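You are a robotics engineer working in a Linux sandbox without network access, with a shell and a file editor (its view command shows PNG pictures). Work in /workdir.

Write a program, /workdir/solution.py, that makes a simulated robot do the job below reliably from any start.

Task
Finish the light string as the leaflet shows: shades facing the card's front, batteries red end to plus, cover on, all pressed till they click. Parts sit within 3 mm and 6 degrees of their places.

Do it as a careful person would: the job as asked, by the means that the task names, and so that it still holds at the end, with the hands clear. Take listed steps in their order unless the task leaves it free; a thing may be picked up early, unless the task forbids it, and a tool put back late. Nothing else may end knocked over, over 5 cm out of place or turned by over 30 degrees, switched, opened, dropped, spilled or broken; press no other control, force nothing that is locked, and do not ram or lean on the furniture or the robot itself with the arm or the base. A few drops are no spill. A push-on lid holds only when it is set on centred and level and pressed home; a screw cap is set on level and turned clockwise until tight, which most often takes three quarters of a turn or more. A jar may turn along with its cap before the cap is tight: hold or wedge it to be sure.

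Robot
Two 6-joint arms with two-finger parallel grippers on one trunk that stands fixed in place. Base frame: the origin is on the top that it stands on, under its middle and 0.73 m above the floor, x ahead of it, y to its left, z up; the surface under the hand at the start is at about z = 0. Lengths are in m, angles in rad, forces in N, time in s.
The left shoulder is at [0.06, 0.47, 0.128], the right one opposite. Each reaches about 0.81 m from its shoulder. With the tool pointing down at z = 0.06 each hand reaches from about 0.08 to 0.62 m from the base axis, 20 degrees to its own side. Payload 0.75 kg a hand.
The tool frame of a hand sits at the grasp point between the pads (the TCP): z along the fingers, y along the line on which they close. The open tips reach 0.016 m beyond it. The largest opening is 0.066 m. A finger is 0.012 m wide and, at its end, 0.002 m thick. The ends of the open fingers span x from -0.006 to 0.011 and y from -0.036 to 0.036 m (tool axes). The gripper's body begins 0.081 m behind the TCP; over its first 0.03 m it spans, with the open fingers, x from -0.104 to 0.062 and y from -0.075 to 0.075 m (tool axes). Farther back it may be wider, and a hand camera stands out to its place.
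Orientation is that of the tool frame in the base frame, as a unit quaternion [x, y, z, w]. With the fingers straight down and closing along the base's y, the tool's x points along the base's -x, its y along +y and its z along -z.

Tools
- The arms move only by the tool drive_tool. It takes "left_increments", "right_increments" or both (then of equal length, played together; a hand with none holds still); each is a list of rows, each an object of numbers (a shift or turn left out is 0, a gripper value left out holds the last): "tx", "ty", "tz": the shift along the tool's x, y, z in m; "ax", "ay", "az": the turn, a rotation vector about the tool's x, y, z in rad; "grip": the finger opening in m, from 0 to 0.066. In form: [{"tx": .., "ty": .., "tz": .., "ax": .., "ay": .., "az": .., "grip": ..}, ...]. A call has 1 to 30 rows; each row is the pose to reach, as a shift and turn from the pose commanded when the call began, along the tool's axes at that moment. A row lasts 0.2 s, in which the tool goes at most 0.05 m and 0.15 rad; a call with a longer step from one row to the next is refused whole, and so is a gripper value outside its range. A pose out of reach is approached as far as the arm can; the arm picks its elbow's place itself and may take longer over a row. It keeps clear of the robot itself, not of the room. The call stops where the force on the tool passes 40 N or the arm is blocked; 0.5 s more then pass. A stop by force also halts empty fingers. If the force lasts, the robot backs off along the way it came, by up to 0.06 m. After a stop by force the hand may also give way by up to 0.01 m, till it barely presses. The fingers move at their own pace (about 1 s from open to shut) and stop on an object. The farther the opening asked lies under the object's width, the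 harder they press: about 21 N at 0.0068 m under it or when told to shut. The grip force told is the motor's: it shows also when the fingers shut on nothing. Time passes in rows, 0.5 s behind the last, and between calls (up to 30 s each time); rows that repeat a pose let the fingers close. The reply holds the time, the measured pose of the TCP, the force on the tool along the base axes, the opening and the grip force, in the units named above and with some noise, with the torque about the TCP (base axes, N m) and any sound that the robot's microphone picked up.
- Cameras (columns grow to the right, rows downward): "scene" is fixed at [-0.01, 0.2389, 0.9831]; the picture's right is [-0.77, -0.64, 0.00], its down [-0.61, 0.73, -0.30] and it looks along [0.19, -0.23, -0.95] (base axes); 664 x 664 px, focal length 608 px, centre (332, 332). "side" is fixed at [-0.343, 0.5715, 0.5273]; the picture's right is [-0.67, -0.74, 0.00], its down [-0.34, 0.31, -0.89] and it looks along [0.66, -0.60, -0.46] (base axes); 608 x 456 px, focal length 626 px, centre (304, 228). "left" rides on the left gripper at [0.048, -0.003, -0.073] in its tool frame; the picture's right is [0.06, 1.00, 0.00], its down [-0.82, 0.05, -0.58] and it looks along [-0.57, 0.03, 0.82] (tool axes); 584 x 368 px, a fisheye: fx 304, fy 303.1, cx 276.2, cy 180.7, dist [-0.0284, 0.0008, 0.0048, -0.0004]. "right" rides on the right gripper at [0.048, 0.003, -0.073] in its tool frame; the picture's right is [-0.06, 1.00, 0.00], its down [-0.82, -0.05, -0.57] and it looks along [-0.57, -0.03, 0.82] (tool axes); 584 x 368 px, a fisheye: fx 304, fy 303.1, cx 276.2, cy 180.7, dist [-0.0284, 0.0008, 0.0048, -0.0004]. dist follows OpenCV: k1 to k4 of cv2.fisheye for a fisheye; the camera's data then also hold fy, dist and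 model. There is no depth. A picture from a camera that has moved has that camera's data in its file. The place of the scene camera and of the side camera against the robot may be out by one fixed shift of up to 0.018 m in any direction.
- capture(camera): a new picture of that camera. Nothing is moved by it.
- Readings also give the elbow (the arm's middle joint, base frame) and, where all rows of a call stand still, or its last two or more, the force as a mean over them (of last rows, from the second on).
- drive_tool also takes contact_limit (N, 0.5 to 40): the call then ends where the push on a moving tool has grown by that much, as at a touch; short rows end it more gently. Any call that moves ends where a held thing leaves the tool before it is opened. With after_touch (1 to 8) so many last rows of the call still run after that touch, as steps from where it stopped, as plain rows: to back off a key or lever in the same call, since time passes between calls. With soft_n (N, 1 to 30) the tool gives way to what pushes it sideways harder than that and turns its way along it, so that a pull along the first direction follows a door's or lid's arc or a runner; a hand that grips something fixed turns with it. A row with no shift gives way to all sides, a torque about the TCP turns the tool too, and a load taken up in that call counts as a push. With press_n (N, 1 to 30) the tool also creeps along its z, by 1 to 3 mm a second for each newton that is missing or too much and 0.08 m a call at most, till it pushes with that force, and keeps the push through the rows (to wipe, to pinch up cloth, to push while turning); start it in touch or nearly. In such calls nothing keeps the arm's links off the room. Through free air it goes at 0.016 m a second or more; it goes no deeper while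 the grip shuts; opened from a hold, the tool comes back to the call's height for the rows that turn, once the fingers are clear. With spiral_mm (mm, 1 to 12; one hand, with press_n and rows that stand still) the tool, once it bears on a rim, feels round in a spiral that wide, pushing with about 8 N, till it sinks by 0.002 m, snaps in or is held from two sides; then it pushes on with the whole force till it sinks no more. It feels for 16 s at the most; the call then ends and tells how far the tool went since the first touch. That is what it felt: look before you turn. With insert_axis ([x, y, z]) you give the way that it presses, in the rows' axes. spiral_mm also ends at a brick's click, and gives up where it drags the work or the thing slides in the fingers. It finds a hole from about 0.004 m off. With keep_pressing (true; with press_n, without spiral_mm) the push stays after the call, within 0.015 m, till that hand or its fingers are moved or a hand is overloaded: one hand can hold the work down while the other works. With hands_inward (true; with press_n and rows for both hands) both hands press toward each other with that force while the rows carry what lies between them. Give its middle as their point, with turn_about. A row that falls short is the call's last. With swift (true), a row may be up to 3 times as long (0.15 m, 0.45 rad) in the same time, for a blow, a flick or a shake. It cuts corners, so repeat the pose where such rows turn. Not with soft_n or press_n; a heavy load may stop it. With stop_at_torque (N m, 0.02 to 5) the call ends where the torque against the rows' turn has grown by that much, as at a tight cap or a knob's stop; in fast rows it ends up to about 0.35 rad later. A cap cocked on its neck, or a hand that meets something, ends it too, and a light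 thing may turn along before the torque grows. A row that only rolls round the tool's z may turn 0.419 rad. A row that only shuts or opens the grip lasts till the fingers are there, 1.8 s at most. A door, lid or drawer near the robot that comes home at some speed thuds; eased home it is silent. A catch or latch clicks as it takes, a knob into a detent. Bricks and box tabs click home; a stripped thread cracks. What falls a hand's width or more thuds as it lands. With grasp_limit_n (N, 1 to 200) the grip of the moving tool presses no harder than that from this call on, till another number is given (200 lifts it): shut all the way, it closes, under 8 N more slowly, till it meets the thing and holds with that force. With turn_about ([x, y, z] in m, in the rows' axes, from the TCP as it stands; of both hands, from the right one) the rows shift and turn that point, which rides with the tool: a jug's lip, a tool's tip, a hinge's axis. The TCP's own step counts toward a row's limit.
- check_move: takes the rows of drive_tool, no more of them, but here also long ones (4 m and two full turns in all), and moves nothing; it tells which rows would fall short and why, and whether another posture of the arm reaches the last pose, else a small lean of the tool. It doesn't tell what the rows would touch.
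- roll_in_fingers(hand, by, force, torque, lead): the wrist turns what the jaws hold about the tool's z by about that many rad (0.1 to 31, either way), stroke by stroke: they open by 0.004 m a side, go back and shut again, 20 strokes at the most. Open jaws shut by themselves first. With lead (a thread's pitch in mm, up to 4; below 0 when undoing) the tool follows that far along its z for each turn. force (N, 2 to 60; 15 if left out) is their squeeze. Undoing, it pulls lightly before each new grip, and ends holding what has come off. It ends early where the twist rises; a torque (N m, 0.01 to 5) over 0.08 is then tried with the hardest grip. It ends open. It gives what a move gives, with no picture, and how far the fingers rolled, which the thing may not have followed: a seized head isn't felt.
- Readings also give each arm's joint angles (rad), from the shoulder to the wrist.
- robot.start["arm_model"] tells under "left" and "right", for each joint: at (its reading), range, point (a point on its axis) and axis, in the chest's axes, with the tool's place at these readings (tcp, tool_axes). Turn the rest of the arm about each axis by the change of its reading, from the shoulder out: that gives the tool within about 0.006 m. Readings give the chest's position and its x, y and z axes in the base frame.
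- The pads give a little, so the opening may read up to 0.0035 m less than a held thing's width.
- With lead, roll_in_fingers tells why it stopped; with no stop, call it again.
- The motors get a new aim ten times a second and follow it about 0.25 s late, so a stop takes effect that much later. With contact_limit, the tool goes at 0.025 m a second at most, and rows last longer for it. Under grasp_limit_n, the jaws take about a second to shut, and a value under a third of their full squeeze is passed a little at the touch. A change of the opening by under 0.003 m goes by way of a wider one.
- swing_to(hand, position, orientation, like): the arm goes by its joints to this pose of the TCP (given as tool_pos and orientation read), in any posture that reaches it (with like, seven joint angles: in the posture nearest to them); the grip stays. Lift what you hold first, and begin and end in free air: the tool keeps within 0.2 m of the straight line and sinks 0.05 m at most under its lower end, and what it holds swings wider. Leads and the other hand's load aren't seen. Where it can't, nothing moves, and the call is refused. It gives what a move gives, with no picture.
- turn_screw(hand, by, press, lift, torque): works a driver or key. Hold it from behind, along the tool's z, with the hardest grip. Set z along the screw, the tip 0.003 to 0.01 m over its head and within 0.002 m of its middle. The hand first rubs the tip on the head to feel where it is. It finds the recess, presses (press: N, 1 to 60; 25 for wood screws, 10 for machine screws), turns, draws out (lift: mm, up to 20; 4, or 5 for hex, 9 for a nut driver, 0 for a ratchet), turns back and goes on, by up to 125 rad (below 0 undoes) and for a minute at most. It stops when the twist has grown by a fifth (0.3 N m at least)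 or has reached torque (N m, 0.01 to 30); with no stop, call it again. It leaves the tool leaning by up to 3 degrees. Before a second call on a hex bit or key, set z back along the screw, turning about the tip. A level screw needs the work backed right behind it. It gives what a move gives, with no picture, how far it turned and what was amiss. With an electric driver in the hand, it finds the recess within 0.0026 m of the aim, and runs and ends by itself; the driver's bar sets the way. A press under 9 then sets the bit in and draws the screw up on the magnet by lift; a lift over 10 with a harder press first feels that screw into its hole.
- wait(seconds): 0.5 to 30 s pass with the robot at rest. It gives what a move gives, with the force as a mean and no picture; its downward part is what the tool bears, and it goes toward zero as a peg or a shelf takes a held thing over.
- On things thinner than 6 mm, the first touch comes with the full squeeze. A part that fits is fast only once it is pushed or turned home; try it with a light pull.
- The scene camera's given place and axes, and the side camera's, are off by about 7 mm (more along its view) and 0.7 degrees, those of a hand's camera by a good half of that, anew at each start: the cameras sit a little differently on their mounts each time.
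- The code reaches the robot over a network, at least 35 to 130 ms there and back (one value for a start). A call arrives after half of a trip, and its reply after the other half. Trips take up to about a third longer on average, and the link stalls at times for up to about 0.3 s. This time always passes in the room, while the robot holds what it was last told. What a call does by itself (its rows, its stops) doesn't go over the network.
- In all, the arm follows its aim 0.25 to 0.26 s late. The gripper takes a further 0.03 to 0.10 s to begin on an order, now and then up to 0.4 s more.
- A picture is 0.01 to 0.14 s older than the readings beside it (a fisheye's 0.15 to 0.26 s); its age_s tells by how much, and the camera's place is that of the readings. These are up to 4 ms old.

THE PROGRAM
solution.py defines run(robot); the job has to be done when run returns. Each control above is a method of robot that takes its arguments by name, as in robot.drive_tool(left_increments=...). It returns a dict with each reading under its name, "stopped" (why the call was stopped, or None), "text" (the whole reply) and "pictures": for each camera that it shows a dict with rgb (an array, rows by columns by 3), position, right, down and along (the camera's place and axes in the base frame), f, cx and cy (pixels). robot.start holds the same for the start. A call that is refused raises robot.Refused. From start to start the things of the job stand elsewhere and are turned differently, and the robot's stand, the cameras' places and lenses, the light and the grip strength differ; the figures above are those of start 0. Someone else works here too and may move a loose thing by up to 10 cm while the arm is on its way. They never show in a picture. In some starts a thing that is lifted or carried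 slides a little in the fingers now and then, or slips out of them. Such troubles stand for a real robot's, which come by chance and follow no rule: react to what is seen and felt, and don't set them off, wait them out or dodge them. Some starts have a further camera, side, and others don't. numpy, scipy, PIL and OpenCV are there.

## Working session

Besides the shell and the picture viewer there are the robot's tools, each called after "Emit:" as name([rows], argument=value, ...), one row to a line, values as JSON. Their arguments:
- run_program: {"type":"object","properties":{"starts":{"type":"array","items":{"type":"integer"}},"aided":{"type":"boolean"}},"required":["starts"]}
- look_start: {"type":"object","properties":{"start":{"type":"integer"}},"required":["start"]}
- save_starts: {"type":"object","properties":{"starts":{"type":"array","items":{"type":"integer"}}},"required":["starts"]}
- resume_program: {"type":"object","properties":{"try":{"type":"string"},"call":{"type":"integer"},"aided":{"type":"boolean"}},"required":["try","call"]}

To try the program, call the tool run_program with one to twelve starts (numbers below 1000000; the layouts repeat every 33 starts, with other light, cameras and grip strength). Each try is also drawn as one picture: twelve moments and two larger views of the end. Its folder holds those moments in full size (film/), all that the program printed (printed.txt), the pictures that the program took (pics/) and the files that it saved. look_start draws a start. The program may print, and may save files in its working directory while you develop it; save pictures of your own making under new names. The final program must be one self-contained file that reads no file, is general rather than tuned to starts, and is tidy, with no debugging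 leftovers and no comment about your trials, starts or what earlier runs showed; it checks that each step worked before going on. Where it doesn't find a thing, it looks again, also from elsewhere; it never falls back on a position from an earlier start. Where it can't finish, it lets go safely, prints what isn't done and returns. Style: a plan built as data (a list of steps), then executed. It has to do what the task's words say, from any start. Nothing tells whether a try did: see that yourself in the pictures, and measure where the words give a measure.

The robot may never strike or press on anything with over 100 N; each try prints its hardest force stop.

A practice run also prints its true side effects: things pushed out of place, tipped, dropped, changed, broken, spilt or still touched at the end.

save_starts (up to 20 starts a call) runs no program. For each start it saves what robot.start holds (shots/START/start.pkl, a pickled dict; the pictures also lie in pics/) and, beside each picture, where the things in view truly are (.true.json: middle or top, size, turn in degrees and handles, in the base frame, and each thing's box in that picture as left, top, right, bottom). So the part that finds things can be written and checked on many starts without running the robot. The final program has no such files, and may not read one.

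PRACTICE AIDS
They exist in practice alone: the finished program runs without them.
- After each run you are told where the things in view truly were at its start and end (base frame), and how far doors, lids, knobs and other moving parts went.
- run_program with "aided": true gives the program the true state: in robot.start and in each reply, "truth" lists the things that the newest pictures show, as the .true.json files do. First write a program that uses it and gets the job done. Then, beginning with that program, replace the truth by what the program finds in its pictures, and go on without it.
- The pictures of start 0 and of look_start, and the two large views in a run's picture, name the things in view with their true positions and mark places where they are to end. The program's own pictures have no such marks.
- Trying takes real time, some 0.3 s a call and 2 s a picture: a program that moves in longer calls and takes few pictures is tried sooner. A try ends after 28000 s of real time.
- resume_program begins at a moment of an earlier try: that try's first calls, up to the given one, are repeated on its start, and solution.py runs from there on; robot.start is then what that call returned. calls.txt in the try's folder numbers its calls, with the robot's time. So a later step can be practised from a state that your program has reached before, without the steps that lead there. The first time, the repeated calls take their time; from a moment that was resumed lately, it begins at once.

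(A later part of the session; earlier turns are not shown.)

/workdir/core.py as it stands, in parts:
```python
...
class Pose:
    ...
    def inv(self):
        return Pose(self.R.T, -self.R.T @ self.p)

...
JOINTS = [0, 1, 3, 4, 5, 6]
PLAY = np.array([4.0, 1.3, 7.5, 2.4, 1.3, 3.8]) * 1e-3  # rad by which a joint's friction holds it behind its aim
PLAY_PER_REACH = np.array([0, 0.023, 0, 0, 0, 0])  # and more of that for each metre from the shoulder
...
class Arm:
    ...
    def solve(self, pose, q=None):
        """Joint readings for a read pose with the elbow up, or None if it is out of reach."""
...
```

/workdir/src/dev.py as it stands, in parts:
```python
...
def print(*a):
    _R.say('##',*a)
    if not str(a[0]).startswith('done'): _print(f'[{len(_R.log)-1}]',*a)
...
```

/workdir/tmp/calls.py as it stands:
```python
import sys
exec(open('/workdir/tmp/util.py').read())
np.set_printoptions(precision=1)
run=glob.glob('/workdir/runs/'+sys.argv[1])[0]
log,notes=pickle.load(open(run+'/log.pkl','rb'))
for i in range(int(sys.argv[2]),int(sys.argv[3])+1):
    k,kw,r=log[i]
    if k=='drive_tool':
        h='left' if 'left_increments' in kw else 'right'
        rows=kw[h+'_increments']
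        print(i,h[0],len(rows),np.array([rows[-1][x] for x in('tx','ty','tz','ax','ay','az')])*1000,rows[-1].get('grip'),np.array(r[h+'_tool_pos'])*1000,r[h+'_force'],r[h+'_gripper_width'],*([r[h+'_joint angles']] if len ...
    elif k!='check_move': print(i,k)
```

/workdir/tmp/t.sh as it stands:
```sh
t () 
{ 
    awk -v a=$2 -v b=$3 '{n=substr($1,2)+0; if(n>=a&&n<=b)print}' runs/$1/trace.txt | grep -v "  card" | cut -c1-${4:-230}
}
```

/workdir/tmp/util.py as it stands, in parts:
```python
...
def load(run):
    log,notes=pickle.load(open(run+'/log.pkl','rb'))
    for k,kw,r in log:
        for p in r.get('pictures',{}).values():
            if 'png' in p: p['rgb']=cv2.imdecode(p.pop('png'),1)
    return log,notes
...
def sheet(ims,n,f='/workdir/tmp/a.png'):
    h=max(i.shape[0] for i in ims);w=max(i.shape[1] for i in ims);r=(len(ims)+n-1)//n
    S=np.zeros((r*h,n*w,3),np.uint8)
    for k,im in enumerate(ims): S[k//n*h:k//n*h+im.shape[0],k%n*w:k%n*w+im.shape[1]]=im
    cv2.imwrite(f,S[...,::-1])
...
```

```bash
cd /workdir && cat > tmp/lag4.py <<'E'
import sys,os
exec(open('/workdir/tmp/util.py').read())
np.set_printoptions(precision=1)
D=pickle.load(open(f'/workdir/tmp/lags/{sys.argv[1]}.pkl','rb'))
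for x in D:
    if int(sys.argv[2])<=x['i']<=int(sys.argv[3]): print(x['i'],x['h'][0],'daim',(x['aim']-x['aim0'])*1e3,'dq',(x['q']-x['q0'])*1e3,'lag',(x['aim']-x['q'])*1e3,'F',x['F'])
E
python3 tmp/lag4.py 029_start2028 165 190;python3 tmp/lag4.py 029_start2029 255 277
```

```text
165 l daim [ 0.  -0.   0.   2.5 -3.5 -5. ] dq [-0.3  4.8  1.2 -0.5 -1.5  0.1] lag [ -2.3   6.7  -9.7  19.4   2.2 -15.6] F [-1.8  1.2 -0.1]
166 l daim [ 11.  -29.4   0.   -8.6  -1.2   7.6] dq [ 0.5 -8.6 -0.3 -2.2  0.6 -4.7] lag [  8.2 -14.1  -9.4  13.    0.5  -3.3] F [ 1.8 -1.5 -1.4]
167 l daim [ 0.  -0.   0.  10.1 -1.9 -0. ] dq [ 4.9 -0.5 -0.5  1.1 -0.5  4.4] lag [  3.2 -13.6  -9.   22.   -1.   -7.7] F [ 0.2  0.7 -2.4]
168 l daim [  0.   -0.    0.  -11.3   0.5   0. ] dq [ 0.9 -0.5 -0.4 -1.9 -0.2 -4.2] lag [  2.3 -13.1  -8.6  12.6  -0.2  -3.5] F [ 0.   0.1 -1.6]
169 l daim [ 0.  -0.   0.  -4.1  2.3 18.2] dq [ 1.   0.2 -2.8 -4.2  5.4 12.7] lag [  1.3 -13.4  -5.8  12.8  -3.2   1.9] F [-1.6  0.3 -1.9]
171 l daim [-15.5  29.7   0.3  23.6 -10.3 -22.9] dq [-10.3  14.3   0.   20.  -13.6 -11. ] lag [ -4.    2.   -5.5  16.4   0.1 -10. ] F [-1.5  3.2  0.8]
172 l daim [ 0.  -0.   0.  -0.8 12.2 -6. ] dq [ 1.1  3.2 -1.7 -5.3 14.3 -0.7] lag [ -5.   -1.1  -3.8  20.8  -2.  -15.3] F [-1.6  2.7 -0.2]
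173 l daim [  3.6 -20.3   0.    9.2  -4.3  -2.1] dq [-2.1 -3.6  1.   9.7 -4.  -2.7] lag [  0.7 -17.8  -4.8  20.3  -2.3 -14.8] F [ 0.8 -1.3 -2.5]
174 l daim [-0.  -0.   0.  -6.8  2.6 -3.3] dq [ 1.2 -0.5 -0.  -1.9 -0.6 -3.9] lag [ -0.5 -17.4  -4.7  15.5   0.8 -14.2] F [ 1.4 -0.1 -2.4]
175 l daim [-0.  -0.   0.  -2.1  0.9  0. ] dq [-0.3  0.  -1.1 -2.3  4.5 -1.3] lag [ -0.2 -17.4  -3.6  15.6  -2.8 -12.9] F [-0.2  1.3 -3. ]
176 l daim [ 0.  22.5 -0.6  0.  -8.9 -0. ] dq [-0.1  5.4 -1.2  2.2 -7.7 -5. ] lag [-0.1 -0.3 -3.  13.4 -4.  -7.9] F [-0.8  1.6  1.2]
177 l daim [ 0.   3.1  3.1 -0.8 -1.4 -0. ] dq [ 1.1  1.5 -1.3 -2.4 -8.4  2.5] lag [ -1.2   1.3   1.5  15.1   3.  -10.5] F [-0.9  1.4  0.6]
178 l daim [ 0.   3.2  3.1 -0.3  3.9 -0. ] dq [-1.3  2.7  2.1  2.3  3.4 -2.4] lag [ 0.1  1.7  2.5 12.5  3.5 -8.1] F [-0.5 -0.3  0.9]
179 l daim [ 0.   3.2  3.1 -0.4 -6.3 -0. ] dq [ 0.4  5.1 -0.8 -0.1 -4.3  0.6] lag [-0.2 -0.2  6.4 12.2  1.5 -8.8] F [ 0.3 -0.2  2.4]
180 l daim [ 0.   3.2  3.  -0.7 -6.3 -0. ] dq [-0.6  1.4  5.2 -0.2 -6.7 -0.2] lag [ 0.3  1.6  4.1 11.7  1.9 -8.6] F [ 0.  -0.3  1.5]
181 l daim [ 0.   3.3  3.   0.2 -6.3 -0. ] dq [ 0.5  3.6  1.  -0.1 -4.6  0.8] lag [-0.2  1.3  6.1 12.1  0.2 -9.4] F [-0.4 -0.1  1.8]
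182 l daim [ 0.   3.3  2.9 -0.3 -6.3 -0. ] dq [-0.8  6.2  2.2 -0.2 -8.4 -0.3] lag [ 0.6 -1.6  6.8 12.   2.4 -9.2] F [ 1.2 -0.5  1.9]
183 l daim [ 0.   3.4  2.9  1.  -6.3 -0. ] dq [-0.3 -0.5  4.5  1.1 -5.8 -0.6] lag [ 0.9  2.3  5.2 11.9  1.9 -8.6] F [ 0.2 -1.7  1.7]
184 l daim [ 0.   3.4  2.9  0.6 -6.3 -0. ] dq [ 0.6  5.8  1.3 -0.2 -7.   1. ] lag [ 0.3 -0.1  6.8 12.7  2.7 -9.6] F [ 0.2 -1.1  1.9]
185 l daim [ 0.   3.4  2.8  0.1 -6.2 -0. ] dq [-0.3  1.7  2.6 -0.1 -4.3 -2. ] lag [ 0.6  1.6  7.  12.9  0.8 -7.6] F [-0.6 -1.2  6.4]
186 l daim [ -0.6  -9.5 -21.8   5.   -4.9  -2.1] dq [-0.3 -0.8 -3.4 -0.7  1.5  1.9] lag [  0.4  -7.1 -11.5  18.6  -5.6 -11.5] F [-2.8  5.4 -1.8]
187 l daim [ -0.7 -23.8 -22.8  -1.   27.7   2.4] dq [ -4.1  -9.1 -15.7  -1.3  23.6  -0.4] lag [  3.8 -21.8 -18.5  18.9  -1.5  -8.7] F [-1.1  3.4 -3.4]
188 l daim [  4.7 -26.8   7.4  -5.1  32.2   9.9] dq [  4.5 -30.3  -3.9  -2.7  27.9   6.5] lag [  4.  -18.4  -7.2  16.5   2.8  -5.3] F [ 1.2  0.3 -3. ]
189 l daim [ 0.  -0.   0.  -0.  12.4 -0. ] dq [ 0.8 -1.4 -1.5  0.2 14.6  0.3] lag [  3.2 -16.9  -5.7  16.3   0.6  -5.6] F [ 1.1 -0.7 -2.6]
255 r daim [-0.  -0.   0.  -2.1  7.6  0. ] dq [ 0.6  0.5 10.8 -0.4 -5.   0.3] lag [ -1.2   9.3 -22.1   5.3  17.6   5. ] F [0.7 0.4 0. ]
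256 r daim [ -2.8 -30.9   0.    3.4  -0.9  -7.7] dq [ -0.4 -10.4   0.9   4.2   4.7   1.1] lag [ -3.5 -11.2 -23.    4.5  12.   -3.8] F [ 1.7  2.3 -2.4]
257 r daim [-0.  28.1  4.9 -0.  -8.2  0. ] dq [-0.1  3.1 -0.1 -1.  -5.5 -2.1] lag [ -3.5  13.8 -18.    5.5   9.4  -1.7] F [-2.3 -5.2 -0.2]
258 r daim [-0.   1.6  3.9 -1.9 -6.6  0. ] dq [-0.5  2.  -2.5  0.8 -1.3 -0.7] lag [ -3.   13.4 -11.6   2.8   4.   -1. ] F [-1.4 -3.5  0.8]
259 r daim [-0.   1.6  3.9 -1.7 -3.9  0. ] dq [ 0.   3.9  0.6  0.1 -4.5  3.8] lag [-3.  11.2 -8.3  1.   4.6 -4.7] F [-1.3 -2.6  1.1]
260 r daim [-0.   1.7  3.8 -1.8 -2.2  0. ] dq [-0.2  1.   1.7 -4.5 -2.5 -1.4] lag [-2.8 11.8 -6.2  3.8  4.9 -3.3] F [-1.4 -2.7  2.1]
261 r daim [-0.   1.7  3.7  1.7 -2.1  0. ] dq [-0.8  2.3  5.6  2.2 -2.6 -1.5] lag [-2.  11.3 -8.1  3.3  5.3 -1.8] F [ 0.3 -0.3  0.5]
262 r daim [-0.   1.8  3.7  1.7 -5.9  0. ] dq [ 0.1  3.3 -2.8 -0.8  1.4  0.3] lag [-2.1  9.7 -1.6  5.8 -1.9 -2. ] F [-1.4 -2.6  0. ]
263 r daim [-0.   1.8  3.6  2.1 -5.1  0. ] dq [  0.1   2.1   1.7   3.3 -11.2   1.1] lag [-2.2  9.4  0.3  4.5  4.1 -3.1] F [0.3 1.  1.5]
264 r daim [-0.   1.8  3.5 -0.6  0.6  0. ] dq [ 0.5 -0.9 11.6 -0.7 -8.8  0.2] lag [-2.8 12.2 -7.7  4.6 13.5 -3.3] F [-1.3 -2.2  0.9]
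265 r daim [-0.   1.9  3.5 -1.  -3.5  0. ] dq [ 0.2  1.2  2.7 -0.8 -2.  -1.8] lag [-3.  12.9 -6.9  4.4 12.  -1.5] F [-1.1 -1.6  1. ]
266 r daim [-0.   1.9  3.4 -0.  -5.3  0. ] dq [-0.9  2.6 -1.1  1.1  1.2 -1.1] lag [-2.1 12.2 -2.4  3.3  5.4 -0.3] F [-1.3 -0.6  1.3]
267 r daim [-0.   1.9  3.4 -0.  -5.3  0. ] dq [ 0.5  1.4  1.2 -1.  -5.3  2.5] lag [-2.5 12.8 -0.2  4.3  5.4 -2.8] F [-0.9  0.6  1.4]
268 r daim [-0.   2.   3.3 -0.1 -5.   0. ] dq [-1.1  3.7  4.7  1.1 -5.7 -1.7] lag [-1.4 11.1 -1.6  3.1  6.1 -1.1] F [ 0.6 -0.1  1.6]
269 r daim [-0.   2.   3.2 -0.  -5.3  0. ] dq [-0.1  1.3  3.5  0.1 -4.8 -0.3] lag [-1.4 11.8 -1.9  3.   5.7 -0.7] F [0.1 0.2 1.9]
270 r daim [-0.   2.1  3.2 -0.  -5.2  0. ] dq [ -0.5   0.4   9.3   0.9 -11.5  -1.2] lag [-0.8 13.5 -8.   2.1 11.9  0.6] F [-1.3  0.9  2.6]
271 r daim [-0.   2.1  3.1 -0.  -5.2  0. ] dq [ 0.1  4.  -2.  -0.8 -0.1  0.2] lag [-0.9 11.6 -2.9  2.8  6.8  0.4] F [0.3 0.6 2.5]
272 r daim [-0.   2.1  3.1 -0.  -5.2  0. ] dq [-0.4  1.4  2.3  0.9 -5.5 -0.9] lag [-0.5 12.4 -2.2  2.   7.2  1.2] F [0.3 0.7 1.8]
273 r daim [-0.   2.2  3.  -0.  -5.2  0. ] dq [-0.2  0.1  0.9  0.  -0.9 -0.3] lag [-0.3 14.4 -0.   2.   2.9  1.6] F [-1.  -0.3  2.2]
274 r daim [-0.   2.2  2.9 -0.  -5.1  0. ] dq [ 0.1  2.   0.6  0.  -2.6  0. ] lag [-0.4 14.7  2.3  1.9  0.3  1.6] F [0.4 2.  7.2]
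275 r daim [  1.8 -12.6 -32.    0.2  10.3   0.3] dq [ 0.9 -1.2 -9.2  0.7  8.5  1.2] lag [  0.5   3.2 -20.4   1.4   2.2   0.8] F [-0.2  0.6  0.1]
276 r daim [-0. -0.  0.  0. -0. -0.] dq [-0.5 -0.  -1.6 -4.9 -2.6  0.6] lag [  1.    3.2 -18.8   6.2   4.8   0.1] F [-1.1 -3.  -1.3]
277 r daim [   1.7  -54.2 -125.4    3.2  158.2    1. ] dq [   1.5  -33.1 -140.8    2.7  164.6    3. ] lag [  1.2 -17.9  -3.5   6.7  -1.6  -1.8] F [ 1.5  0.6 -2. ]
```

```bash
cd /workdir && cat > tmp/lag5.py <<'E'
import sys,os
exec(open('/workdir/tmp/util.py').read())
np.set_printoptions(precision=1)
def sk(p):return np.array([[0,-p[2],p[1]],[p[2],0,-p[0]],[-p[1],p[0],0]])
DD=[]
for f in sorted(glob.glob('/workdir/tmp/lags/02[789]*.pkl')):
    D=pickle.load(open(f,'rb'))
    for h in('left','right'):
        d=[x for x in D if x['h']==h]
        if any((x['aim']==x['q']).all() for x in d) or len(d)>1200: continue
        for x in d:
            x['play']=PLAY+PLAY_PER_REACH*x['reach']
            B=np.eye(6);B[3:,:3]=-sk(x['p']-d[0]['p']);x['G']=np.linalg.solve(x['J'],B)
        DD.append(d)
class Cur:
    def __init__(s,gain=1,gate=False): s.b=np.zeros(6);s.gain=gain;s.gate=gate
    def pred(s,x): return s.b
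    def upd(s,x):
        m=x['q']-x['q0'];lag=x['aim']-x['q'];ok=abs(m)>.004
        if s.gate: ok&=m*(x['aim']-x['aim0'])>0
        g=min(1,s.gain+2*np.linalg.norm(m))
        s.b=np.where(ok,s.b+g*(lag-x['play']*np.sign(m)-s.b),np.clip(s.b,lag-1.5*x['play'],lag+1.5*x['play']))
class Kal:
    def __init__(s,walk=.0,loc=0.,gate=True,r=.0035):
        s.x=np.zeros(14);s.P=np.diag(np.r_[[.02]*2,.005,[.003]*2,.01,.05,.05,[.005]*6]**2);s.walk=walk;s.loc=loc;s.gate=gate;s.r=r
    def H(s,x): return np.c_[x['G'],np.diag(x['J'][5]-np.array([0,-.35,-.22,0,0,0]))[:,1:3],np.eye(6)]
    def pred(s,x): return s.H(x)@s.x
    def upd(s,x):
        m=x['q']-x['q0'];lag=x['aim']-x['q'];ok=abs(m)>.004
        if s.gate: ok&=m*(x['aim']-x['aim0'])>0
        s.P[8:,8:]+=np.eye(6)*(s.walk**2*min(np.linalg.norm(m),1)+s.loc**2)
        if not ok.any():return
        H=s.H(x)[ok];y=(lag-x['play']*np.sign(m))[ok]-H@s.x
        K=s.P@H.T@np.linalg.inv(H@s.P@H.T+np.eye(ok.sum())*s.r**2);s.x=s.x+K@y;s.P=s.P-K@H@s.P
def ev(mk,name):
    E=[[[] for j in range(6)] for _ in range(2)]
    for d in DD:
        M=mk()
        for n,x in enumerate(d):
            if x['F'][2]>5:continue
            m=x['q']-x['q0'];e=x['aim']-x['q']-x['play']*np.sign(m)-M.pred(x)
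            if n>3:
              for j in np.flatnonzero((abs(m)>.004)&(m*(x['aim']-x['aim0'])>0)):E[int(np.linalg.norm(m)>.1)][j].append(e[j])
            if x['n']>3 or abs(x['aim']-x['aim0'])[1:3].max()>.006 or abs(x['aim']-x['aim0'])[1:3].max()<1e-4: M.upd(x)
    print(name.ljust(22),*['%s rms %s 99%% %s'%(t,np.array([np.sqrt(np.mean(np.square(e))) for e in E[k]])*1e3,np.array([np.percentile(np.abs(e),99) for e in E[k]]).round(3)*1e3) for k,t in enumerate(('small','big'))])
if __name__=='__main__':
    print(np.mean([x['J'][5] for x in DD[0]],0)*100)
    ev(lambda:Cur(),'current');ev(lambda:Cur(1,True),'gated');ev(lambda:Cur(.3,True),'gated .3')
    ev(lambda:Kal(),'kal');ev(lambda:Kal(.002),'kal walk 2');ev(lambda:Kal(.004),'kal walk 4');ev(lambda:Kal(.002,.001),'kal walk 2 loc1')
E
python3 tmp/lag5.py
```

```text
[  0.  -36.7 -26.2   1.4  -0.1   0. ]
current                small rms [3.8 4.5 7.  4.4 5.  5.9] 99% [11. 19. 21. 11. 14. 15.] big rms [ 7.6 10.2 11.6 11.4  6.3  9.3] 99% [25. 33. 40. 36. 18. 28.]
gated                  small rms [3.8 4.4 6.8 4.3 4.9 5.6] 99% [11. 19. 20. 10. 14. 14.] big rms [ 7.5 10.1 11.6 10.9  6.3  9.1] 99% [24. 33. 40. 34. 18. 28.]
gated .3               small rms [3.6 4.9 7.1 3.7 4.5 5.2] 99% [11. 19. 20.  9. 12. 13.] big rms [ 7.5 10.1 11.7 10.7  6.2  9. ] 99% [24. 32. 40. 34. 18. 28.]
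kal                    small rms [3.3 3.7 5.4 3.2 4.5 4.7] 99% [10. 10. 17.  8. 12. 12.] big rms [4.4 6.6 8.4 3.3 5.1 5.3] 99% [13. 21. 25.  9. 14. 15.]
kal walk 2             small rms [3.2 3.5 5.7 3.2 4.2 4.6] 99% [10. 11. 17.  8. 11. 12.] big rms [4.6 6.8 8.6 3.5 4.9 5.5] 99% [13. 22. 26.  9. 14. 16.]
kal walk 4             small rms [3.3 3.8 6.1 3.3 4.2 4.8] 99% [10. 12. 17.  8. 11. 12.] big rms [4.9 7.1 8.9 3.8 5.1 5.8] 99% [15. 24. 28. 10. 15. 17.]
kal walk 2 loc1        small rms [3.3 3.5 5.7 3.3 4.2 4.8] 99% [10. 11. 16.  8. 11. 12.] big rms [4.8 6.9 8.7 3.7 5.  5.7] 99% [14. 22. 27. 10. 14. 16.]
```

```bash
cd /workdir && python3 tmp/calls.py 029_start2029 250 258 j; cat > tmp/lag6.py <<'E'
exec(open('/workdir/tmp/util.py').read())
np.set_printoptions(precision=1)
for run in('029_start2029','029_start2028','029_start2040'):
    D=pickle.load(open(f'/workdir/tmp/lags/{run}.pkl','rb'));log,_=pickle.load(open(f'/workdir/runs/{run}/log.pkl','rb'))
    for h in('left','right'):
        d=[x for x in D if x['h']==h]
        off=np.array([x['q']-np.array(log[x['i']][2][h+'_joint angles'])[JOINTS] for x in d])*1e3
        small=np.array([np.linalg.norm(x['q']-x['q0'])<.03 for x in d])[1:]
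        print(run,h,'mean',off.mean(0),'sd',off.std(0),'step noise',np.diff(off,axis=0)[small].std(0)/2**.5)
print(log[100][2]['text'])
print({k:v for k,v in log[100][2].items() if k!='text'})
print(log[0][2]['arm_model']['left'])
E
python3 tmp/lag6.py
```

```text
250 r 3 [  0.9   4.   -0.8   1.2  -6.  -22.5] None [252.9  14.6  75.6] [-2.0, -7.3, -0.9] 0.0319 [1.175, 0.651, 0.0, 1.105, 0.045, 1.4, 1.166]
251 r 3 [-1.8 -0.6  2.   0.3  5.4 -1. ] None [251.5  15.4  74. ] [-2.4, -7.3, 0.2] 0.0319 [1.175, 0.656, 0.0, 1.103, 0.052, 1.398, 1.152]
252 r 3 [-1.9 -1.6 -0.   8.1 -9.7 10.4] None [253.9  15.3  73.7] [-1.1, -0.1, 0.9] 0.0319 [1.175, 0.656, 0.0, 1.103, 0.042, 1.395, 1.155]
253 r 3 [ 2.2 -0.9 -0.   4.7 11.2  1.4] None [252.   12.7  73.2] [-2.3, -6.3, -1.1] 0.0315 [1.175, 0.658, 0.0, 1.101, 0.045, 1.412, 1.157]
254 r 3 [ -1.    2.3  -0.  -11.3  -4.9   0. ] None [253.2  15.4  72.7] [0.4, -0.1, -0.1] 0.0315 [1.175, 0.658, 0.0, 1.103, 0.045, 1.396, 1.159]
255 r 3 [ 0.2 -1.5 -0.   7.8  1.1 -0.4] None [252.3  13.8  69.3] [0.7, 0.4, 0.0] 0.0315 [1.175, 0.658, 0.0, 1.114, 0.045, 1.391, 1.159]
256 r 3 [ -0.5   1.2 -16.3 -30.7  -9.4  -5.9] None [251.5  13.5  74.5] [1.7, 2.3, -2.4] 0.0315 [1.175, 0.649, 0.0, 1.114, 0.049, 1.396, 1.159]
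257 r 3 [-0.4 -1.3 16.1 22.8  9.7  1.8] None [252.1  14.3  72.9] [-2.3, -5.2, -0.2] 0.0315 [1.175, 0.651, 0.0, 1.114, 0.049, 1.391, 1.159]
258 r 3 [-0.6  0.   2.  -0.2 -2.2 -0. ] None [252.5  15.   72.6] [-1.4, -3.5, 0.8] 0.0315 [1.175, 0.653, 0.0, 1.114, 0.049, 1.388, 1.159]
029_start2029 left mean [ 0.1 -0.5  0.3 -0.   0.2  0. ] sd [0.8 0.9 1.2 1.1 1.4 1.5] step noise [0.7 0.9 1.1 1.  1.2 1.3]
029_start2029 right mean [ 0.  -0.2 -0.  -0.1  0.2 -0. ] sd [0.8 0.8 1.1 1.  1.3 1.3] step noise [0.7 0.8 1.  0.9 1.1 1.2]
029_start2028 left mean [-0.3  0.6 -0.6 -0.   0.1 -0.5] sd [0.8 0.9 1.1 1.1 1.2 1.3] step noise [0.6 0.8 1.  0.9 1.1 1.2]
029_start2028 right mean [-0.8  0.1 -0.4  0.1  0.4 -0.7] sd [0.8 0.9 1.3 1.  1.3 1.3] step noise [0.6 0.8 1.1 0.9 1.2 1.2]
029_start2040 left mean [ 0.3 -0.1 -0.  -0.   0.5  0.2] sd [0.8 0.9 1.3 1.1 1.3 1.5] step noise [0.6 0.8 1.1 1.  1.2 1.3]
029_start2040 right mean [ 0.1 -0.1 -0.4 -0.3  0.7  0.2] sd [0.8 0.9 1.  1.  1.3 1.3] step noise [0.6 0.8 0.9 0.9 1.2 1.1]
clock: 116.8
left_tool_pos: [0.3403, 0.4626, 0.1987]
left_orientation: [0.016, 1.0, 0.02, 0.015]
left_force: [-1.3, -0.7, -0.3]
left_mean force: [-0.78, -0.54, -0.05]
left_moment: [-0.01, -0.05, -0.01]
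left_gripper_width: 0.0658
left_grasp_force: 0.0
left_joint angles: [0.056, -0.272, 0.0, 1.96, -0.042, 1.426, 0.026]
left_elbow: [0.0372, 0.4677, 0.4314]
right_tool_pos: [0.1291, -0.0079, 0.0458]
right_orientation: [-0.611, 0.792, -0.003, -0.007]
right_force: [0.4, 1.2, 1.7]
right_mean force: [-0.17, 0.99, 1.81]
right_moment: [-0.08, 0.0, -0.03]
right_gripper_width: 0.0382
right_grasp_force: 32.5
right_joint angles: [1.421, 0.492, 0.0, 1.485, 0.005, 1.178, 0.103]
right_elbow: [0.0889, -0.2779, 0.3646]
right joints allow a turn about the tool's z of: [2.967, -3.142]
chest position: [0.0001, -0.0, 0.1279]
chest axes: [[1.0, 0.0, 0.0], [0.0, 1.0, 0.0], [0.0, 0.0, 1.0]]
{'stopped': None, 'clock': 116.8, 'left_tool_pos': [0.3403, 0.4626, 0.1987], 'left_orientation': [0.016, 1.0, 0.02, 0.015], 'left_force': [-1.3, -0.7, -0.3], 'left_mean force': [-0.78, -0.54, -0.05], 'left_moment': [-0.01, -0.05, -0.01], 'left_gripper_width': 0.0658, 'left_grasp_force': 0.0, 'left_joint angles': [0.056, -0.272, 0.0, 1.96, -0.042, 1.426, 0.026], 'left_elbow': [0.0372, 0.4677, 0.4314], 'right_tool_pos': [0.1291, -0.0079, 0.0458], 'right_orientation': [-0.611, 0.792, -0.003, -0.007], 'right_force': [0.4, 1.2, 1.7], 'right_mean force': [-0.17, 0.99, 1.81], 'right_moment': [-0.08, 0.0, -0.03], 'right_gripper_width': 0.0382, 'right_grasp_force': 32.5, 'right_joint angles': [1.421, 0.492, 0.0, 1.485, 0.005, 1.178, 0.103], 'right_elbow': [0.0889, -0.2779, 0.3646], "right joints allow a turn about the tool's z of": [2.967, -3.142], 'chest position': [0.0001, -0.0, 0.1279], 'chest axes': [[1.0, 0.0, 0.0], [0.0, 1.0, 0.0], [0.0, 0.0, 1.0]], 'pictures': {}}
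{'at': [0.85207, -0.06964, 0.0, 1.39609, 0.00175, 1.83399, 0.85032], 'range': [[-3.05433, 3.05433], [-1.81514, 1.22173], [0.0, 0.0], [0.03491, 3.10669], [-3.05433, 3.05433], [-1.8326, 2.19911], [-3.05433, 3.05433]], 'point': [[0.06, 0.47, -0.048], [0.06, 0.47, 0.0], [0.06, 0.47, 0.0], [0.0854, 0.441, 0.3035], [0.2132, 0.2949, 0.3518], [0.277, 0.2219, 0.376], [0.2756, 0.2233, 0.2713]], 'axis': [[0.0, 0.0, -1.0], [0.7526, 0.6585, 0.0], [0.0, 0.0, 0.0], [0.7526, 0.6585, 0.0], [-0.6389, 0.7303, -0.2419], [0.7529, 0.6582, -0.0016], [0.0136, -0.0131, 0.9998]], 'slides': [False, False, False, False, False, False, False], 'tcp': [0.2744, 0.2245, 0.1763], 'tool_axes': [[-0.9999, 0.0013, 0.0128], [0.0015, 0.9999, 0.0131], [-0.0128, 0.0131, -0.9998]]}
```

```bash
cd /workdir && . tmp/t.sh; t 029_start2042 385 480 200; rm -f tmp/a.png; python3 - <<'E'
exec(open('/workdir/tmp/util.py').read())
log,notes=load('/workdir/runs/029_start2042')
print([i for i,(k,_,_) in enumerate(log) if k=='capture' and 380<i<500])
E
```

```text
[386]    locate True battery share 0.93 moved [ 0.6  1.1  2.6 -0.6] at [ 294.1 -287.4    3.4] yaw 0.0
[387] PICK battery [ 294.1 -287.4    3.4] yaw 0.0 right [ 294.1 -287.4    3.4] yaw 0.0 [0. 0. 0. 0.]
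[390]    locate True battery share 0.99 moved [-1.3 -1.9 -0.4  0.4] at [ 292.2 -287.8    3.8] yaw -0.0
[398]   lower False left 1.3 miss [-0.2  0.1 -1.3] z [24.4 22.4 21.4] Fz [2.  2.8 9.2]
[400]   grip 0 -> 0.0131 tool [ 291.5 -291.6   22.1] Fz 0.6
[401] SET_ON right [ 296.  -148.5   14.5] yaw 0.0 
[404]    load battery n 1 share 0.98 moved [-0.2 -6.7  0.1  2.1 -0.2  1.1] at [ 5.3 -0.2 17.9]
[407]    load battery n 1 share 1.03 moved [-0.  -0.1 -1.1  0.   0.  -0. ] at [ 5.3 -0.2 17.9]
[426]   lower False left 3.6 miss [-0.2 -1.9 -3.6] z [48.8 45.8 44.1 43.4 41.8 40.  38.4 37.2 36.5] Fz [ 0.   1.1  0.6  0.8 -0.4  1.6  1.3  0.7  4.8  2.2  5.7  6.8]
[428]   grip 0.022 -> 0.0218 tool [ 296.4 -152.7   36.2] Fz -0.9
[429]   let go [ 296.2 -147.2   18.2] yaw 0.4
[429] PRESS right battery [ 296.2 -147.2   18.2] yaw 0.4 [ 296.  -148.5   14.5] yaw 0.0 
[443]     ['heard: snap']
[443]   lower True left -0.4 miss [-0.5 -1.   0.4] z [58.2 55.6 52.5 51.5 50.2 49.9 49.2 47.6 45.4] Fz [1.7 1.4 1.3 1.  3.3 6.5 8.  6.8 7.7]
[448]    fit inspect battery share 0.88 moved [15.8  0.1  6.9 -0.  -1.4 -2.6] at [ 296.  -149.8   11.9]
[448] INSPECT [ 0.   0.   6.9 -0.  -1.4 -2.6]
[448] ## done: fit the rear battery
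[448] STUDY right battery [ 337. -300.    4.] yaw 0.0
[451]    locate True battery share 0.95 moved [32.  -1.5  5.2  0.8] at [ 335.5 -294.8    4.8] yaw 1.8
[452] PICK battery [ 335.5 -294.8    4.8] yaw 1.8 right [ 335.5 -294.8    4.8] yaw 1.8 [0. 0. 0. 0.]
[455]    locate True battery share 0.99 moved [ 1.6 -0.3 -1.  -1.2] at [ 335.2 -295.8    3.6] yaw 1.9
[464]   lower False left 1.0 miss [-0.1  0.5 -1. ] z [26.7 24.4 23.3 21.3] Fz [0.6 2.  0.9 9.1]
[466]   grip 0 -> 0.022 tool [ 334.4 -299.6   21.8] Fz 0.1
[467]   grip 0.028 -> 0.0279 tool [ 334.7 -299.9   21.9] Fz -1.2
[468] STUDY right battery [ 335.2 -295.8    3.6] yaw 1.9
[471]    locate True battery share 0.97 moved [0.4 0.2 1.3 1.3] at [ 335.4 -294.6    4.9] yaw 1.9
[472] PICK battery [ 335.4 -294.6    4.9] yaw 1.9 right [ 335.4 -294.6    4.9] yaw 1.9 [0. 0. 0. 0.]
[475]    locate True battery share 0.99 moved [ 0.3  0.5 -2.2 -1.5] at [ 336.  -296.7    3.4] yaw 2.0
[383, 386, 390, 404, 407, 433, 448, 451, 455, 471, 475, 491, 495]
```

```bash
cd /workdir && cat src/e_parts.py | sed -n 1,150p
```

```text
# ---------------------------------------------------------------- the parts

LYING = 1.68  # the tilt of a shade that lies on its side
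REACHES = (16, 8, 4, 2, 2)  # pixels over which a part's edges are sought, round by round
TIPPED = 0.7  # the tilt beyond which a part does not fall back onto its underside


def lathe(profile, count=60):
    """Points on a body of revolution about z, from (radius, height) pairs in mm."""
    round_ = flat(np.arange(count) * 2 * np.pi / count)
    return np.vstack([r * round_ + z * UP for r, z in profile]) / 1000


def rod(radius, start, end):
    """Points on a cylinder that lies on the table along y, in mm."""
    return lathe([(radius, start), (radius, end)])[:, [0, 2, 1]] + UP * radius / 1000


def block(x, y, low, high):
    return np.array([[i * x, j * y, z] for i in (-1, 1) for j in (-1, 1) for z in (low, high)]) / 1000


@dataclass
class Edge:
    """Points on an edge of a part, with tests for the colours on its two sides."""
    points: np.ndarray
    tangents: np.ndarray
    outward: np.ndarray
    inside: object
    outside: object = None
    facing: tuple = (-1, 1)  # it counts where the cosine between outward and the way to the camera is in this range


def rim(x, y, z, outside, facing=(-1, 1)):
    """The edge round a level rectangle of the cover, in mm."""
    points, outward = rectangle((x, y), 2.0)
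    return Edge((points + UP * z) / 1000, np.cross(UP, outward), outward, is_green, outside, facing)


def band(radius, y, sense, inside, outside):
    """The upper part of a circle round the battery, in mm."""
    round_ = flat(np.linspace(0.8, np.pi - 0.8, 15))[:, [0, 2, 1]]
    outward = np.tile([0, sense, 0], (len(round_), 1))
    return Edge((radius * round_ + [0, y, 7]) / 1000, np.cross(round_, outward), outward, inside, outside)


def socket(colour):
    """The edge of the hole in a shade's underside."""
    round_ = flat(np.arange(30) * np.pi / 15)
    return Edge(0.0065 * round_, np.cross(UP, round_), -round_, colour)


def is_ghostly(c):
    """How much less yellow than the table around it each place of a view from above is, from 0 to 1."""
    plain = is_plain(c)
    blue = np.log((c[..., 2] + 3) / (c[..., 1] + 3))
    plain &= abs(blue - np.median(blue[plain])) < 0.11 if plain.any() else False
    around = cv2.blur(blue * plain, (41, 41)) / (cv2.blur(plain.astype(np.float32), (41, 41)) + 1e-3)
    return plain * ((blue - around) / 0.04).clip(0, 1)


@dataclass(eq=False)
class Kind:
    """A kind of part. Its frame lies in the middle of its underside and is parallel to the card's once it is fitted."""
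    name: str
    count: int
    pieces: list  # convex pieces: points, and a colour test if their outline is sought
    marks: list  # patches seen from above: colour test, place along y, half length, half width (none if round)
    level: float  # the height of those patches
    period: float  # the turn after which it is as good as before; 0 if any turn is
    waist: float  # the height at which it is gripped
    depth: float  # the place of that grip along the tool's z
    widths: tuple  # its width there, in the grip for fitting it and across that
    side: float = 0.0  # the hand's yaw against the part in the grip for fitting it
    leeway: tuple = (0.0,)  # the turns from that grip with which it can still be fitted
    grips: tuple = (0.0,)  # the turns from that grip with which it can be lifted
    rolls: tuple = (0.0,)  # the sideways leans of the hand that make no difference to that grip
    lookalikes: tuple = ()  # the turns at which its patches look the same, unless they are round
    tilts: tuple = (0.0,)  # the tilts at which it can rest on the table
    stray: list = ()  # other patches that it may show after a fall
    profile: list = ()  # (radius, height) in mm of a shade's body
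    face: list = ()  # dark ovals on the -x side: bearing and half width in degrees, height and half height in mm
    seams: list = ()  # edges that are not on the pieces' outlines
    faint: bool = False  # whether it stands out little from the table
    glossy: bool = False  # whether sheen makes it look narrower than it is
    rest: float = 0.0  # the height of the rack in which it comes

    def __post_init__(self):
        self.cloud = np.vstack([points for points, _ in self.pieces])
        self.extent = abs(self.cloud).max(0)

    def width(self, yaw):
        """Its width between fingers that are turned by yaw from the grip for fitting it."""
        return np.dot(self.widths, np.abs([np.cos(yaw), np.sin(yaw)])) if self.lookalikes else self.widths[0]

    def squared(self, yaw):
        """What becomes of that turn as the fingers shut, and turn flat sides to lie against them."""
        return yaw - wrap(yaw, np.pi) if self.lookalikes and abs(np.sin(yaw)) < 0.9 else yaw

    def grasp(self, yaw=0.0, pitch=0.0, roll=0.0, rise=0.0):
        """The tool's pose in the part's frame; with no turns it is the grip for fitting the part.

        A shade is gripped higher by rise; a low part by as much as the lowest corner of a leaning hand dips.
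        """
        dip = 0.005 * abs(np.sin(pitch)) + 0.016 * abs(np.sin(roll)) - (TIP_Z - self.depth) * (1 - np.cos(pitch))
        tool = hanging(UP * (self.waist + (rise if self.profile else dip)), self.side + yaw, pitch, roll)
        return tool.shifted(-tool.R @ [PAD_X, 0, self.depth])

    def hides(self, points, eye):
        """Which of these points a shade's body hides from the eye, all in its own frame."""
        if not self.profile:
            return np.zeros(len(points), bool)
        radii, heights = np.array(self.profile).T / 1000
        way = points[:, None] + unit(eye - points)[:, None] * np.arange(0.003, 0.04, 0.002)[:, None]
        return (np.linalg.norm(way[..., :2], axis=-1) < np.interp(way[..., 2], heights, radii, 0, 0) - 0.0015).any(1)

    def resting(self, R, point):
        """Its pose when it is turned by R and rests on a floor, with its waist over this point of the floor."""
        return Pose(R, point - (R @ UP) * self.waist * [1, 1, 0] - UP * (self.cloud @ R[2]).min())


PUMPKIN_BODY = [(11.8, 0.3), (14.7, 2.3), (17.9, 6.3), (19.5, 10.4), (20, 15.9), (19.5, 21.9), (17.9, 26.5), (15.9, 29.6),
                (13.7, 31.8), (10, 33)]
GHOST_BODY = [(17.9, 0), (16.4, 8), (15.7, 20), (15, 32), (14.4, 35), (13.2, 37.7), (11.5, 40.2), (9.4, 42.3), (5, 44)]
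CAULDRON_BODY = [(12.8, 0), (15.3, 2), (17.3, 5.5), (18.7, 10), (19, 15), (18.6, 29), (18.4, 30.5)]
FACED = dict(period=2 * np.pi, leeway=np.radians([0, 15, -15, 30, -30]), grips=np.radians(np.arange(0, 360, 15)))

PUMPKIN = Kind("pumpkin", 2, [(lathe(PUMPKIN_BODY), is_orange), (lathe([(2.8, 31.7), (2.6, 38.8)]), is_olive)],
               [(is_orange, 0, 0.018, None)], level=0.018, waist=0.017, depth=0.006, widths=(0.040, 0.040),
               profile=PUMPKIN_BODY, seams=[socket(is_orange)], tilts=(0, LYING, 2.58),
               face=[(-26, 10, 21, 3), (26, 10, 21, 3), (0, 30, 9, 2)], **FACED)
GHOST = Kind("ghost", 2, [(lathe(GHOST_BODY), is_white)],
             [(is_ghostly, 0, 0.013, None)], level=0.031, waist=0.022, depth=0.006, widths=(0.032, 0.032),
             profile=GHOST_BODY, seams=[socket(is_white)], tilts=(0, LYING), stray=[(is_white, 0, 0.015, None)],
             face=[(-20, 8, 29, 3), (20, 8, 29, 3), (0, 9, 20, 3)], faint=True, **FACED)
CAULDRON = Kind("cauldron", 2, [(lathe(CAULDRON_BODY), is_purple), (lathe([(14.7, 30), (14.7, 30.8)]), is_lime)],
                [(is_lime, 0, 0.014, None)], level=0.031, period=0, waist=0.017, depth=0.006, widths=(0.038, 0.038),
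                profile=CAULDRON_BODY, seams=[socket(is_purple)], tilts=(0, LYING, np.pi),
                stray=[(is_purple, 0, 0.018, None)])
BATTERY = Kind("battery", 2, [(rod(7, -10.4, 25), is_blue), (rod(7, -24, -10.4), is_red)],
               [(is_blue, 0.007, 0.017, 0.006), (is_red, -0.018, 0.006, 0.006)], level=0.011, period=2 * np.pi,
               waist=0.007, depth=0.0098, widths=(0.014, 0.05), side=-np.pi / 2, leeway=(0, np.pi), grips=(0, np.pi),
               rolls=(0, 0.1, -0.1, 0.2, -0.2), lookalikes=(0,), rest=0.004, glossy=True,
               seams=[band(6.3, 25, 1, is_blue, unless(is_blue)), band(7, -10.4, -1, is_blue, is_red),
                      band(6.8, -23.8, -1, is_red, unless(is_red))])
COVER = Kind("cover", 1, [(block(29.5, 31.5, 0, 9), None), (block(5, 16, 20.9, 21), None)],
             [(is_green, 0, 0.030, 0.029)], level=0.008, period=np.pi, waist=0.016, depth=0.0105, widths=(0.010, 0.032),
             side=-np.pi / 2, grips=np.radians([0, 90, 15, -15, 30, -30, 45, -45]), lookalikes=(0, np.pi / 2),
             seams=[rim(29.5, 31.5, 9, None, (-1, 0.3)), rim(29.5, 31.5, 9, is_green, (0.3, 1)),
                    rim(29.5, 31.5, 0, unless(is_green), (0.3, 1)), rim(5, 16, 9, is_green, (0.2, 1)),
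```

```bash
cd /workdir && rm -f tmp/a.png; python3 - <<'E'
exec(open('/workdir/tmp/util.py').read())
log,notes=load('/workdir/runs/029_start2042')
ims=[]
for c,box in((386,(170,60)),(451,(150,60)),(455,(170,60)),(471,(150,60))):
    im=list(log[c][2]['pictures'].values())[0]['rgb']
    ims.append(im)
sheet(ims,2)
E
```

```text
(no output)
```

View /workdir/tmp/a.png

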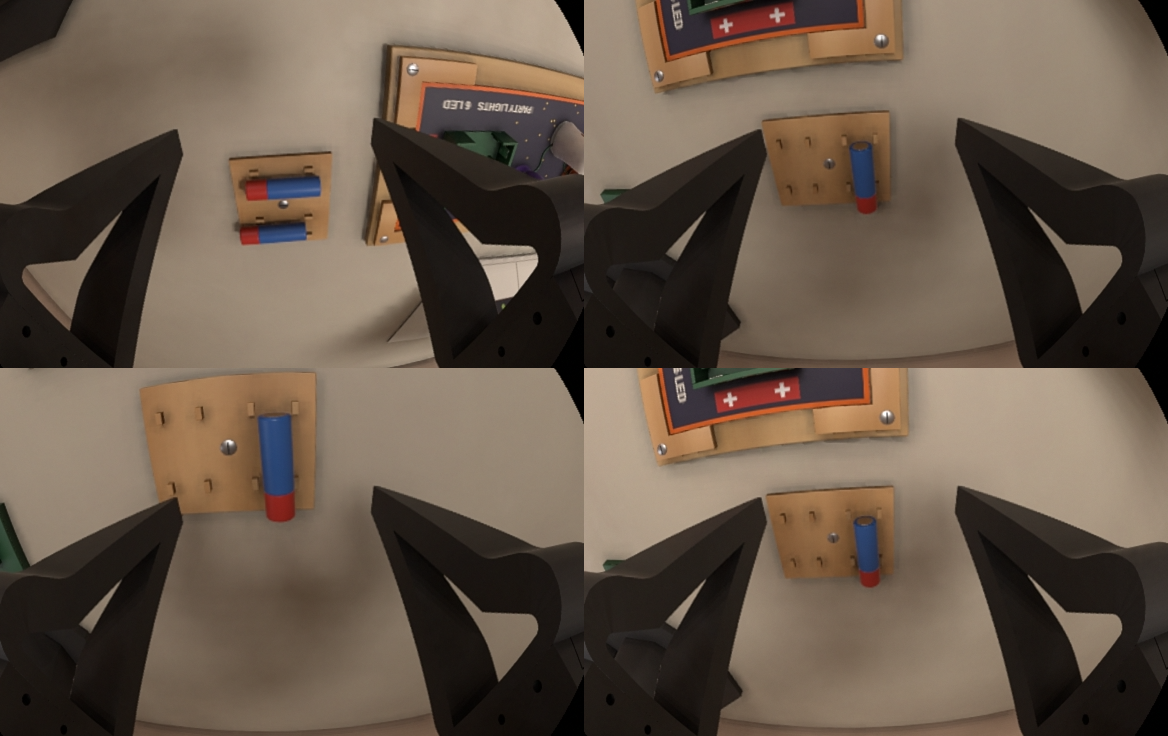

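```bash
cd /workdir && sed -n 150,292p src/e_parts.py; cat tmp/sub.py
```

```text
                    rim(29.5, 31.5, 0, unless(is_green), (0.3, 1)), rim(5, 16, 9, is_green, (0.2, 1)),
                    rim(4.7, 15.7, 20.8, is_green)])
KINDS = (PUMPKIN, GHOST, CAULDRON, BATTERY, COVER)


def spot(view, kind, marks, middle, half, cell=0.002):
    """What has these marks of a kind of part in a square of the table: (score from 0 to 1, pose), best first."""
    points, colour, seen = view.from_above([middle[0], middle[1], kind.level], half, cell)
    ticks = np.arange(-28, 29) * cell
    x, y = np.meshgrid(ticks, ticks, indexing="ij")
    layers = [(mark[0](colour) * seen).astype(np.float32) for mark in marks]
    yaws = [0.0] if marks[0][3] is None else np.arange(0, kind.period, np.pi / 24)
    responses = np.ones((len(yaws),) + seen.shape, np.float32)
    for response, yaw in zip(responses, yaws):
        across, along = x * np.cos(yaw) + y * np.sin(yaw), y * np.cos(yaw) - x * np.sin(yaw)
        for layer, (_, place, length, width) in zip(layers, marks):
            out = (np.hypot(x, y) - length if width is None
                   else np.maximum(abs(along - place) - length, abs(across) - width))
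            inner, band = out < 0, (out > 0.004) & (out < 0.014)
            np.minimum(response, cv2.filter2D(layer, -1, inner / inner.sum() - 1.5 * band / band.sum()), out=response)
    best = responses.max(0)
    peaks = np.argwhere((best == cv2.dilate(best, np.ones((13, 13), np.uint8))) & (best > 0.2))
    found = []
    for i, j in sorted(peaks, key=lambda ij: -best[tuple(ij)]):
        pose = upright([*points[i, j, :2], kind.rest], yaws[responses[:, i, j].argmax()])
        if all(np.linalg.norm(pose.p - other.p) > 0.02 for _, other in found):
            found.append((float(best[i, j]), pose))
    return found


def outline(view, cloud, pose):
    """Points on a convex piece's outline in the part's frame, with tangents and outward directions."""
    eye, middle = pose.inv() @ view.pose.p, cloud.mean(0)
    axes = np.linalg.svd((middle - eye)[None])[2]
    seen = (cloud - eye) @ axes.T
    seen = seen[:, 1:] / abs(seen[:, :1])
    hull = cv2.convexHull((seen * 1000).astype(np.float32), returnPoints=False)[:, 0]
    hull = np.r_[hull, hull[0]]
    run = np.r_[0, np.cumsum(np.linalg.norm(np.diff(seen[hull], axis=0), axis=1))]
    at = np.linspace(0, run[-1], int(np.clip(run[-1] * view.f[0] / 3, 24, 120)), endpoint=False)
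    before, points, after = (np.stack([np.interp(at + d, run[:-1], c, period=run[-1]) for c in cloud[hull[:-1]].T], 1)
                             for d in (-0.003, 0, 0.003))
    return points, unit(after - before), unit(points - middle)


def edges_shown(view, kind, pose):
    """The edges of a part that a camera can see: the outlines of its pieces, and its seams."""
    eye = pose.inv() @ view.pose.p
    for cloud, test in kind.pieces:
        if test:
            points, tangents, outward = outline(view, cloud, pose)
            sides = (abs(tangents[:, 1]) > 0.95) & (np.arange(len(points)) % 2 == 0)
            yield Edge(points, tangents, outward, test), sides if kind.glossy else ~kind.hides(points, eye), kind.glossy
    for edge in kind.seams:
        facing = (edge.outward * unit(eye - edge.points)).sum(1)
        yield edge, (facing >= edge.facing[0]) & (facing < edge.facing[1]) & ~kind.hides(edge.points, eye), False


def fit_outline(view, kind, guess, sigma, reaches):
    """Fits a part's pose to its edges. Returns it with the share of the edges in view that was found."""
    pose = guess
    for reach in reaches:
        matches, in_view = [], 0
        for edge, used, blurred in edges_shown(view, kind, pose):
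            u, n = view.normals(pose @ edge.points, edge.tangents @ pose.R.T, edge.outward @ pose.R.T)
            found, w = view.edges(u, n, reach + 2 * blurred, tint, 4 if kind.faint else 6, edge.inside, edge.outside)
            matches.append([column[used & (w > 0)] for column in (edge.points, found, n, np.full(len(u), blurred))])
            in_view += (used & view.shows(u + 3 * n) & view.shows(u - 3 * n)).sum()
        points, found, n, blurred = (np.concatenate(column) for column in zip(*matches))
        if len(points) < 10:
            return guess, 0.0

        def residuals(at):
            e = ((view.pixels(at @ points) - found) * n).sum(1)
            return np.where(blurred, 0.4 * (e - e @ blurred / max(blurred.sum(), 1)), e)

        pose, e, _ = refine(pose, residuals, guess, sigma, max(reach / 4, 1.0), 3)
    return pose, (abs(e) < 1.2).sum() / max(in_view, 30)


def ways_to_lie(view, kind, seen, floors):
    """Poses in which a fallen part may lie on these floors, where a view shows its marks at the seen pose."""
    if kind.profile:
        ways = [(turn(UP * a) @ turn([0, tilt, 0]), along) for tilt in kind.tilts for along in (0, -0.009, 0.009)
                for a in np.linspace(0, 2 * np.pi, 1 + int(12 * np.sin(tilt)), endpoint=False)]
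    else:
        leans = [0 * UP, *(0.35 * flat(seen.yaw + np.arange(4) * np.pi / 2))]
        ways = [(turn(lean) @ seen.spun(a).R, 0) for lean in leans for a in kind.lookalikes]
    pixel = view.pixels([*seen.p[:2], kind.level])
    for floor, (R, along) in product(floors, ways):
        pose = kind.resting(R, UP * floor)
        middle = pose @ (UP * (min(kind.waist, kind.level) + along))
        yield pose.shifted(view.on_level(pixel, middle[2]) - middle)


def fit_fallen(views, kind, starts, expected, possible):
    """The best possible fit to the views, the newest last; being upright and near the expected pose count for it."""
    sigma = [0.04, 0.04, 0.2, 0.01, 0.01, 0.001] if kind.profile else [0.2, 0.2, 0.2, 0.01, 0.01, 0.008]
    best, most = None, 0.45
    for start in starts:
        pose, share = fit_outline(views[-1], kind, start, sigma, REACHES)
        if share > 0.45 and possible(pose) and views[-1].shows(views[-1].pixels(pose @ kind.cloud)).mean() > 0.75:
            score = 0.05 * (pose.tilt < 0.3) - 1.5 * max(np.linalg.norm(pose.p - expected.p) - 0.04, 0)
            for view in views:
                pose, share = fit_outline(view, kind, pose, sigma, (12, 6, 3, 2))
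                score += share / len(views)
            if score > most:
                best, most = pose, score
    return best


def unwrap(view, kind, pose):
    """A shade's side by height and degree from its -x side: heights in mm, darkness, and how squarely it is seen."""
    radii, heights = np.array(kind.profile).T
    z = np.arange(4, heights.max() - 3, 0.5)
    r = np.interp(z, heights, radii)
    round_ = -flat(np.radians(np.arange(360)))
    points = pose @ ((r[:, None, None] * round_ + z[:, None, None] * UP) / 1000)
    normals = unit(round_ - np.gradient(r, z)[:, None, None] * UP) @ pose.R.T
    at = view.pixels(points)
    weight = ((normals * unit(view.pose.p - points)).sum(-1) - 0.12).clip(0, 0.4) * view.shows(at)
    light = view.sample(at)[..., 0] + 5
    plain = cv2.morphologyEx(light, cv2.MORPH_CLOSE, np.ones((21, 31), np.uint8))
    return z, ((0.85 - light / plain) / 0.3).clip(0, 1), weight


def find_face(view, kind, pose):
    """Turns a shade's pose about its axis to match the face. Returns it with how much of a face shows, from 0 to 1."""
    z, dark, weight = unwrap(view, kind, pose)
    bearing = wrap(np.arange(360), 360)
    face = np.any([np.hypot((bearing - b) / db, (z[:, None] - h) / dh) < 1 for b, db, h, dh in kind.face], 0)
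    face = cv2.GaussianBlur(face.astype(np.float32), (1, 0), 0, sigmaY=2)

    def overlap(a, b):
        return np.fft.irfft(np.fft.rfft(a) * np.fft.rfft(b).conj()).sum(0)

    gain = overlap(2 * weight * dark, face) - overlap(weight, face ** 2)
    best = gain.argmax()
    near = np.arange(best - 6, best + 7)
    top = (gain[near % 360] - 0.85 * gain[best]).clip(0) + 1e-9
    return pose.spun(np.radians(top @ near / top.sum())), gain[best] / overlap(weight, face ** 2).max()


def sub(p,*pairs):
    p='/workdir/src/'+p;s=open(p).read()
    for a,b in zip(pairs[::2],pairs[1::2]):
        assert a in s,(p,a);s=s.replace(a,b)
    open(p,'w').write(s)
```

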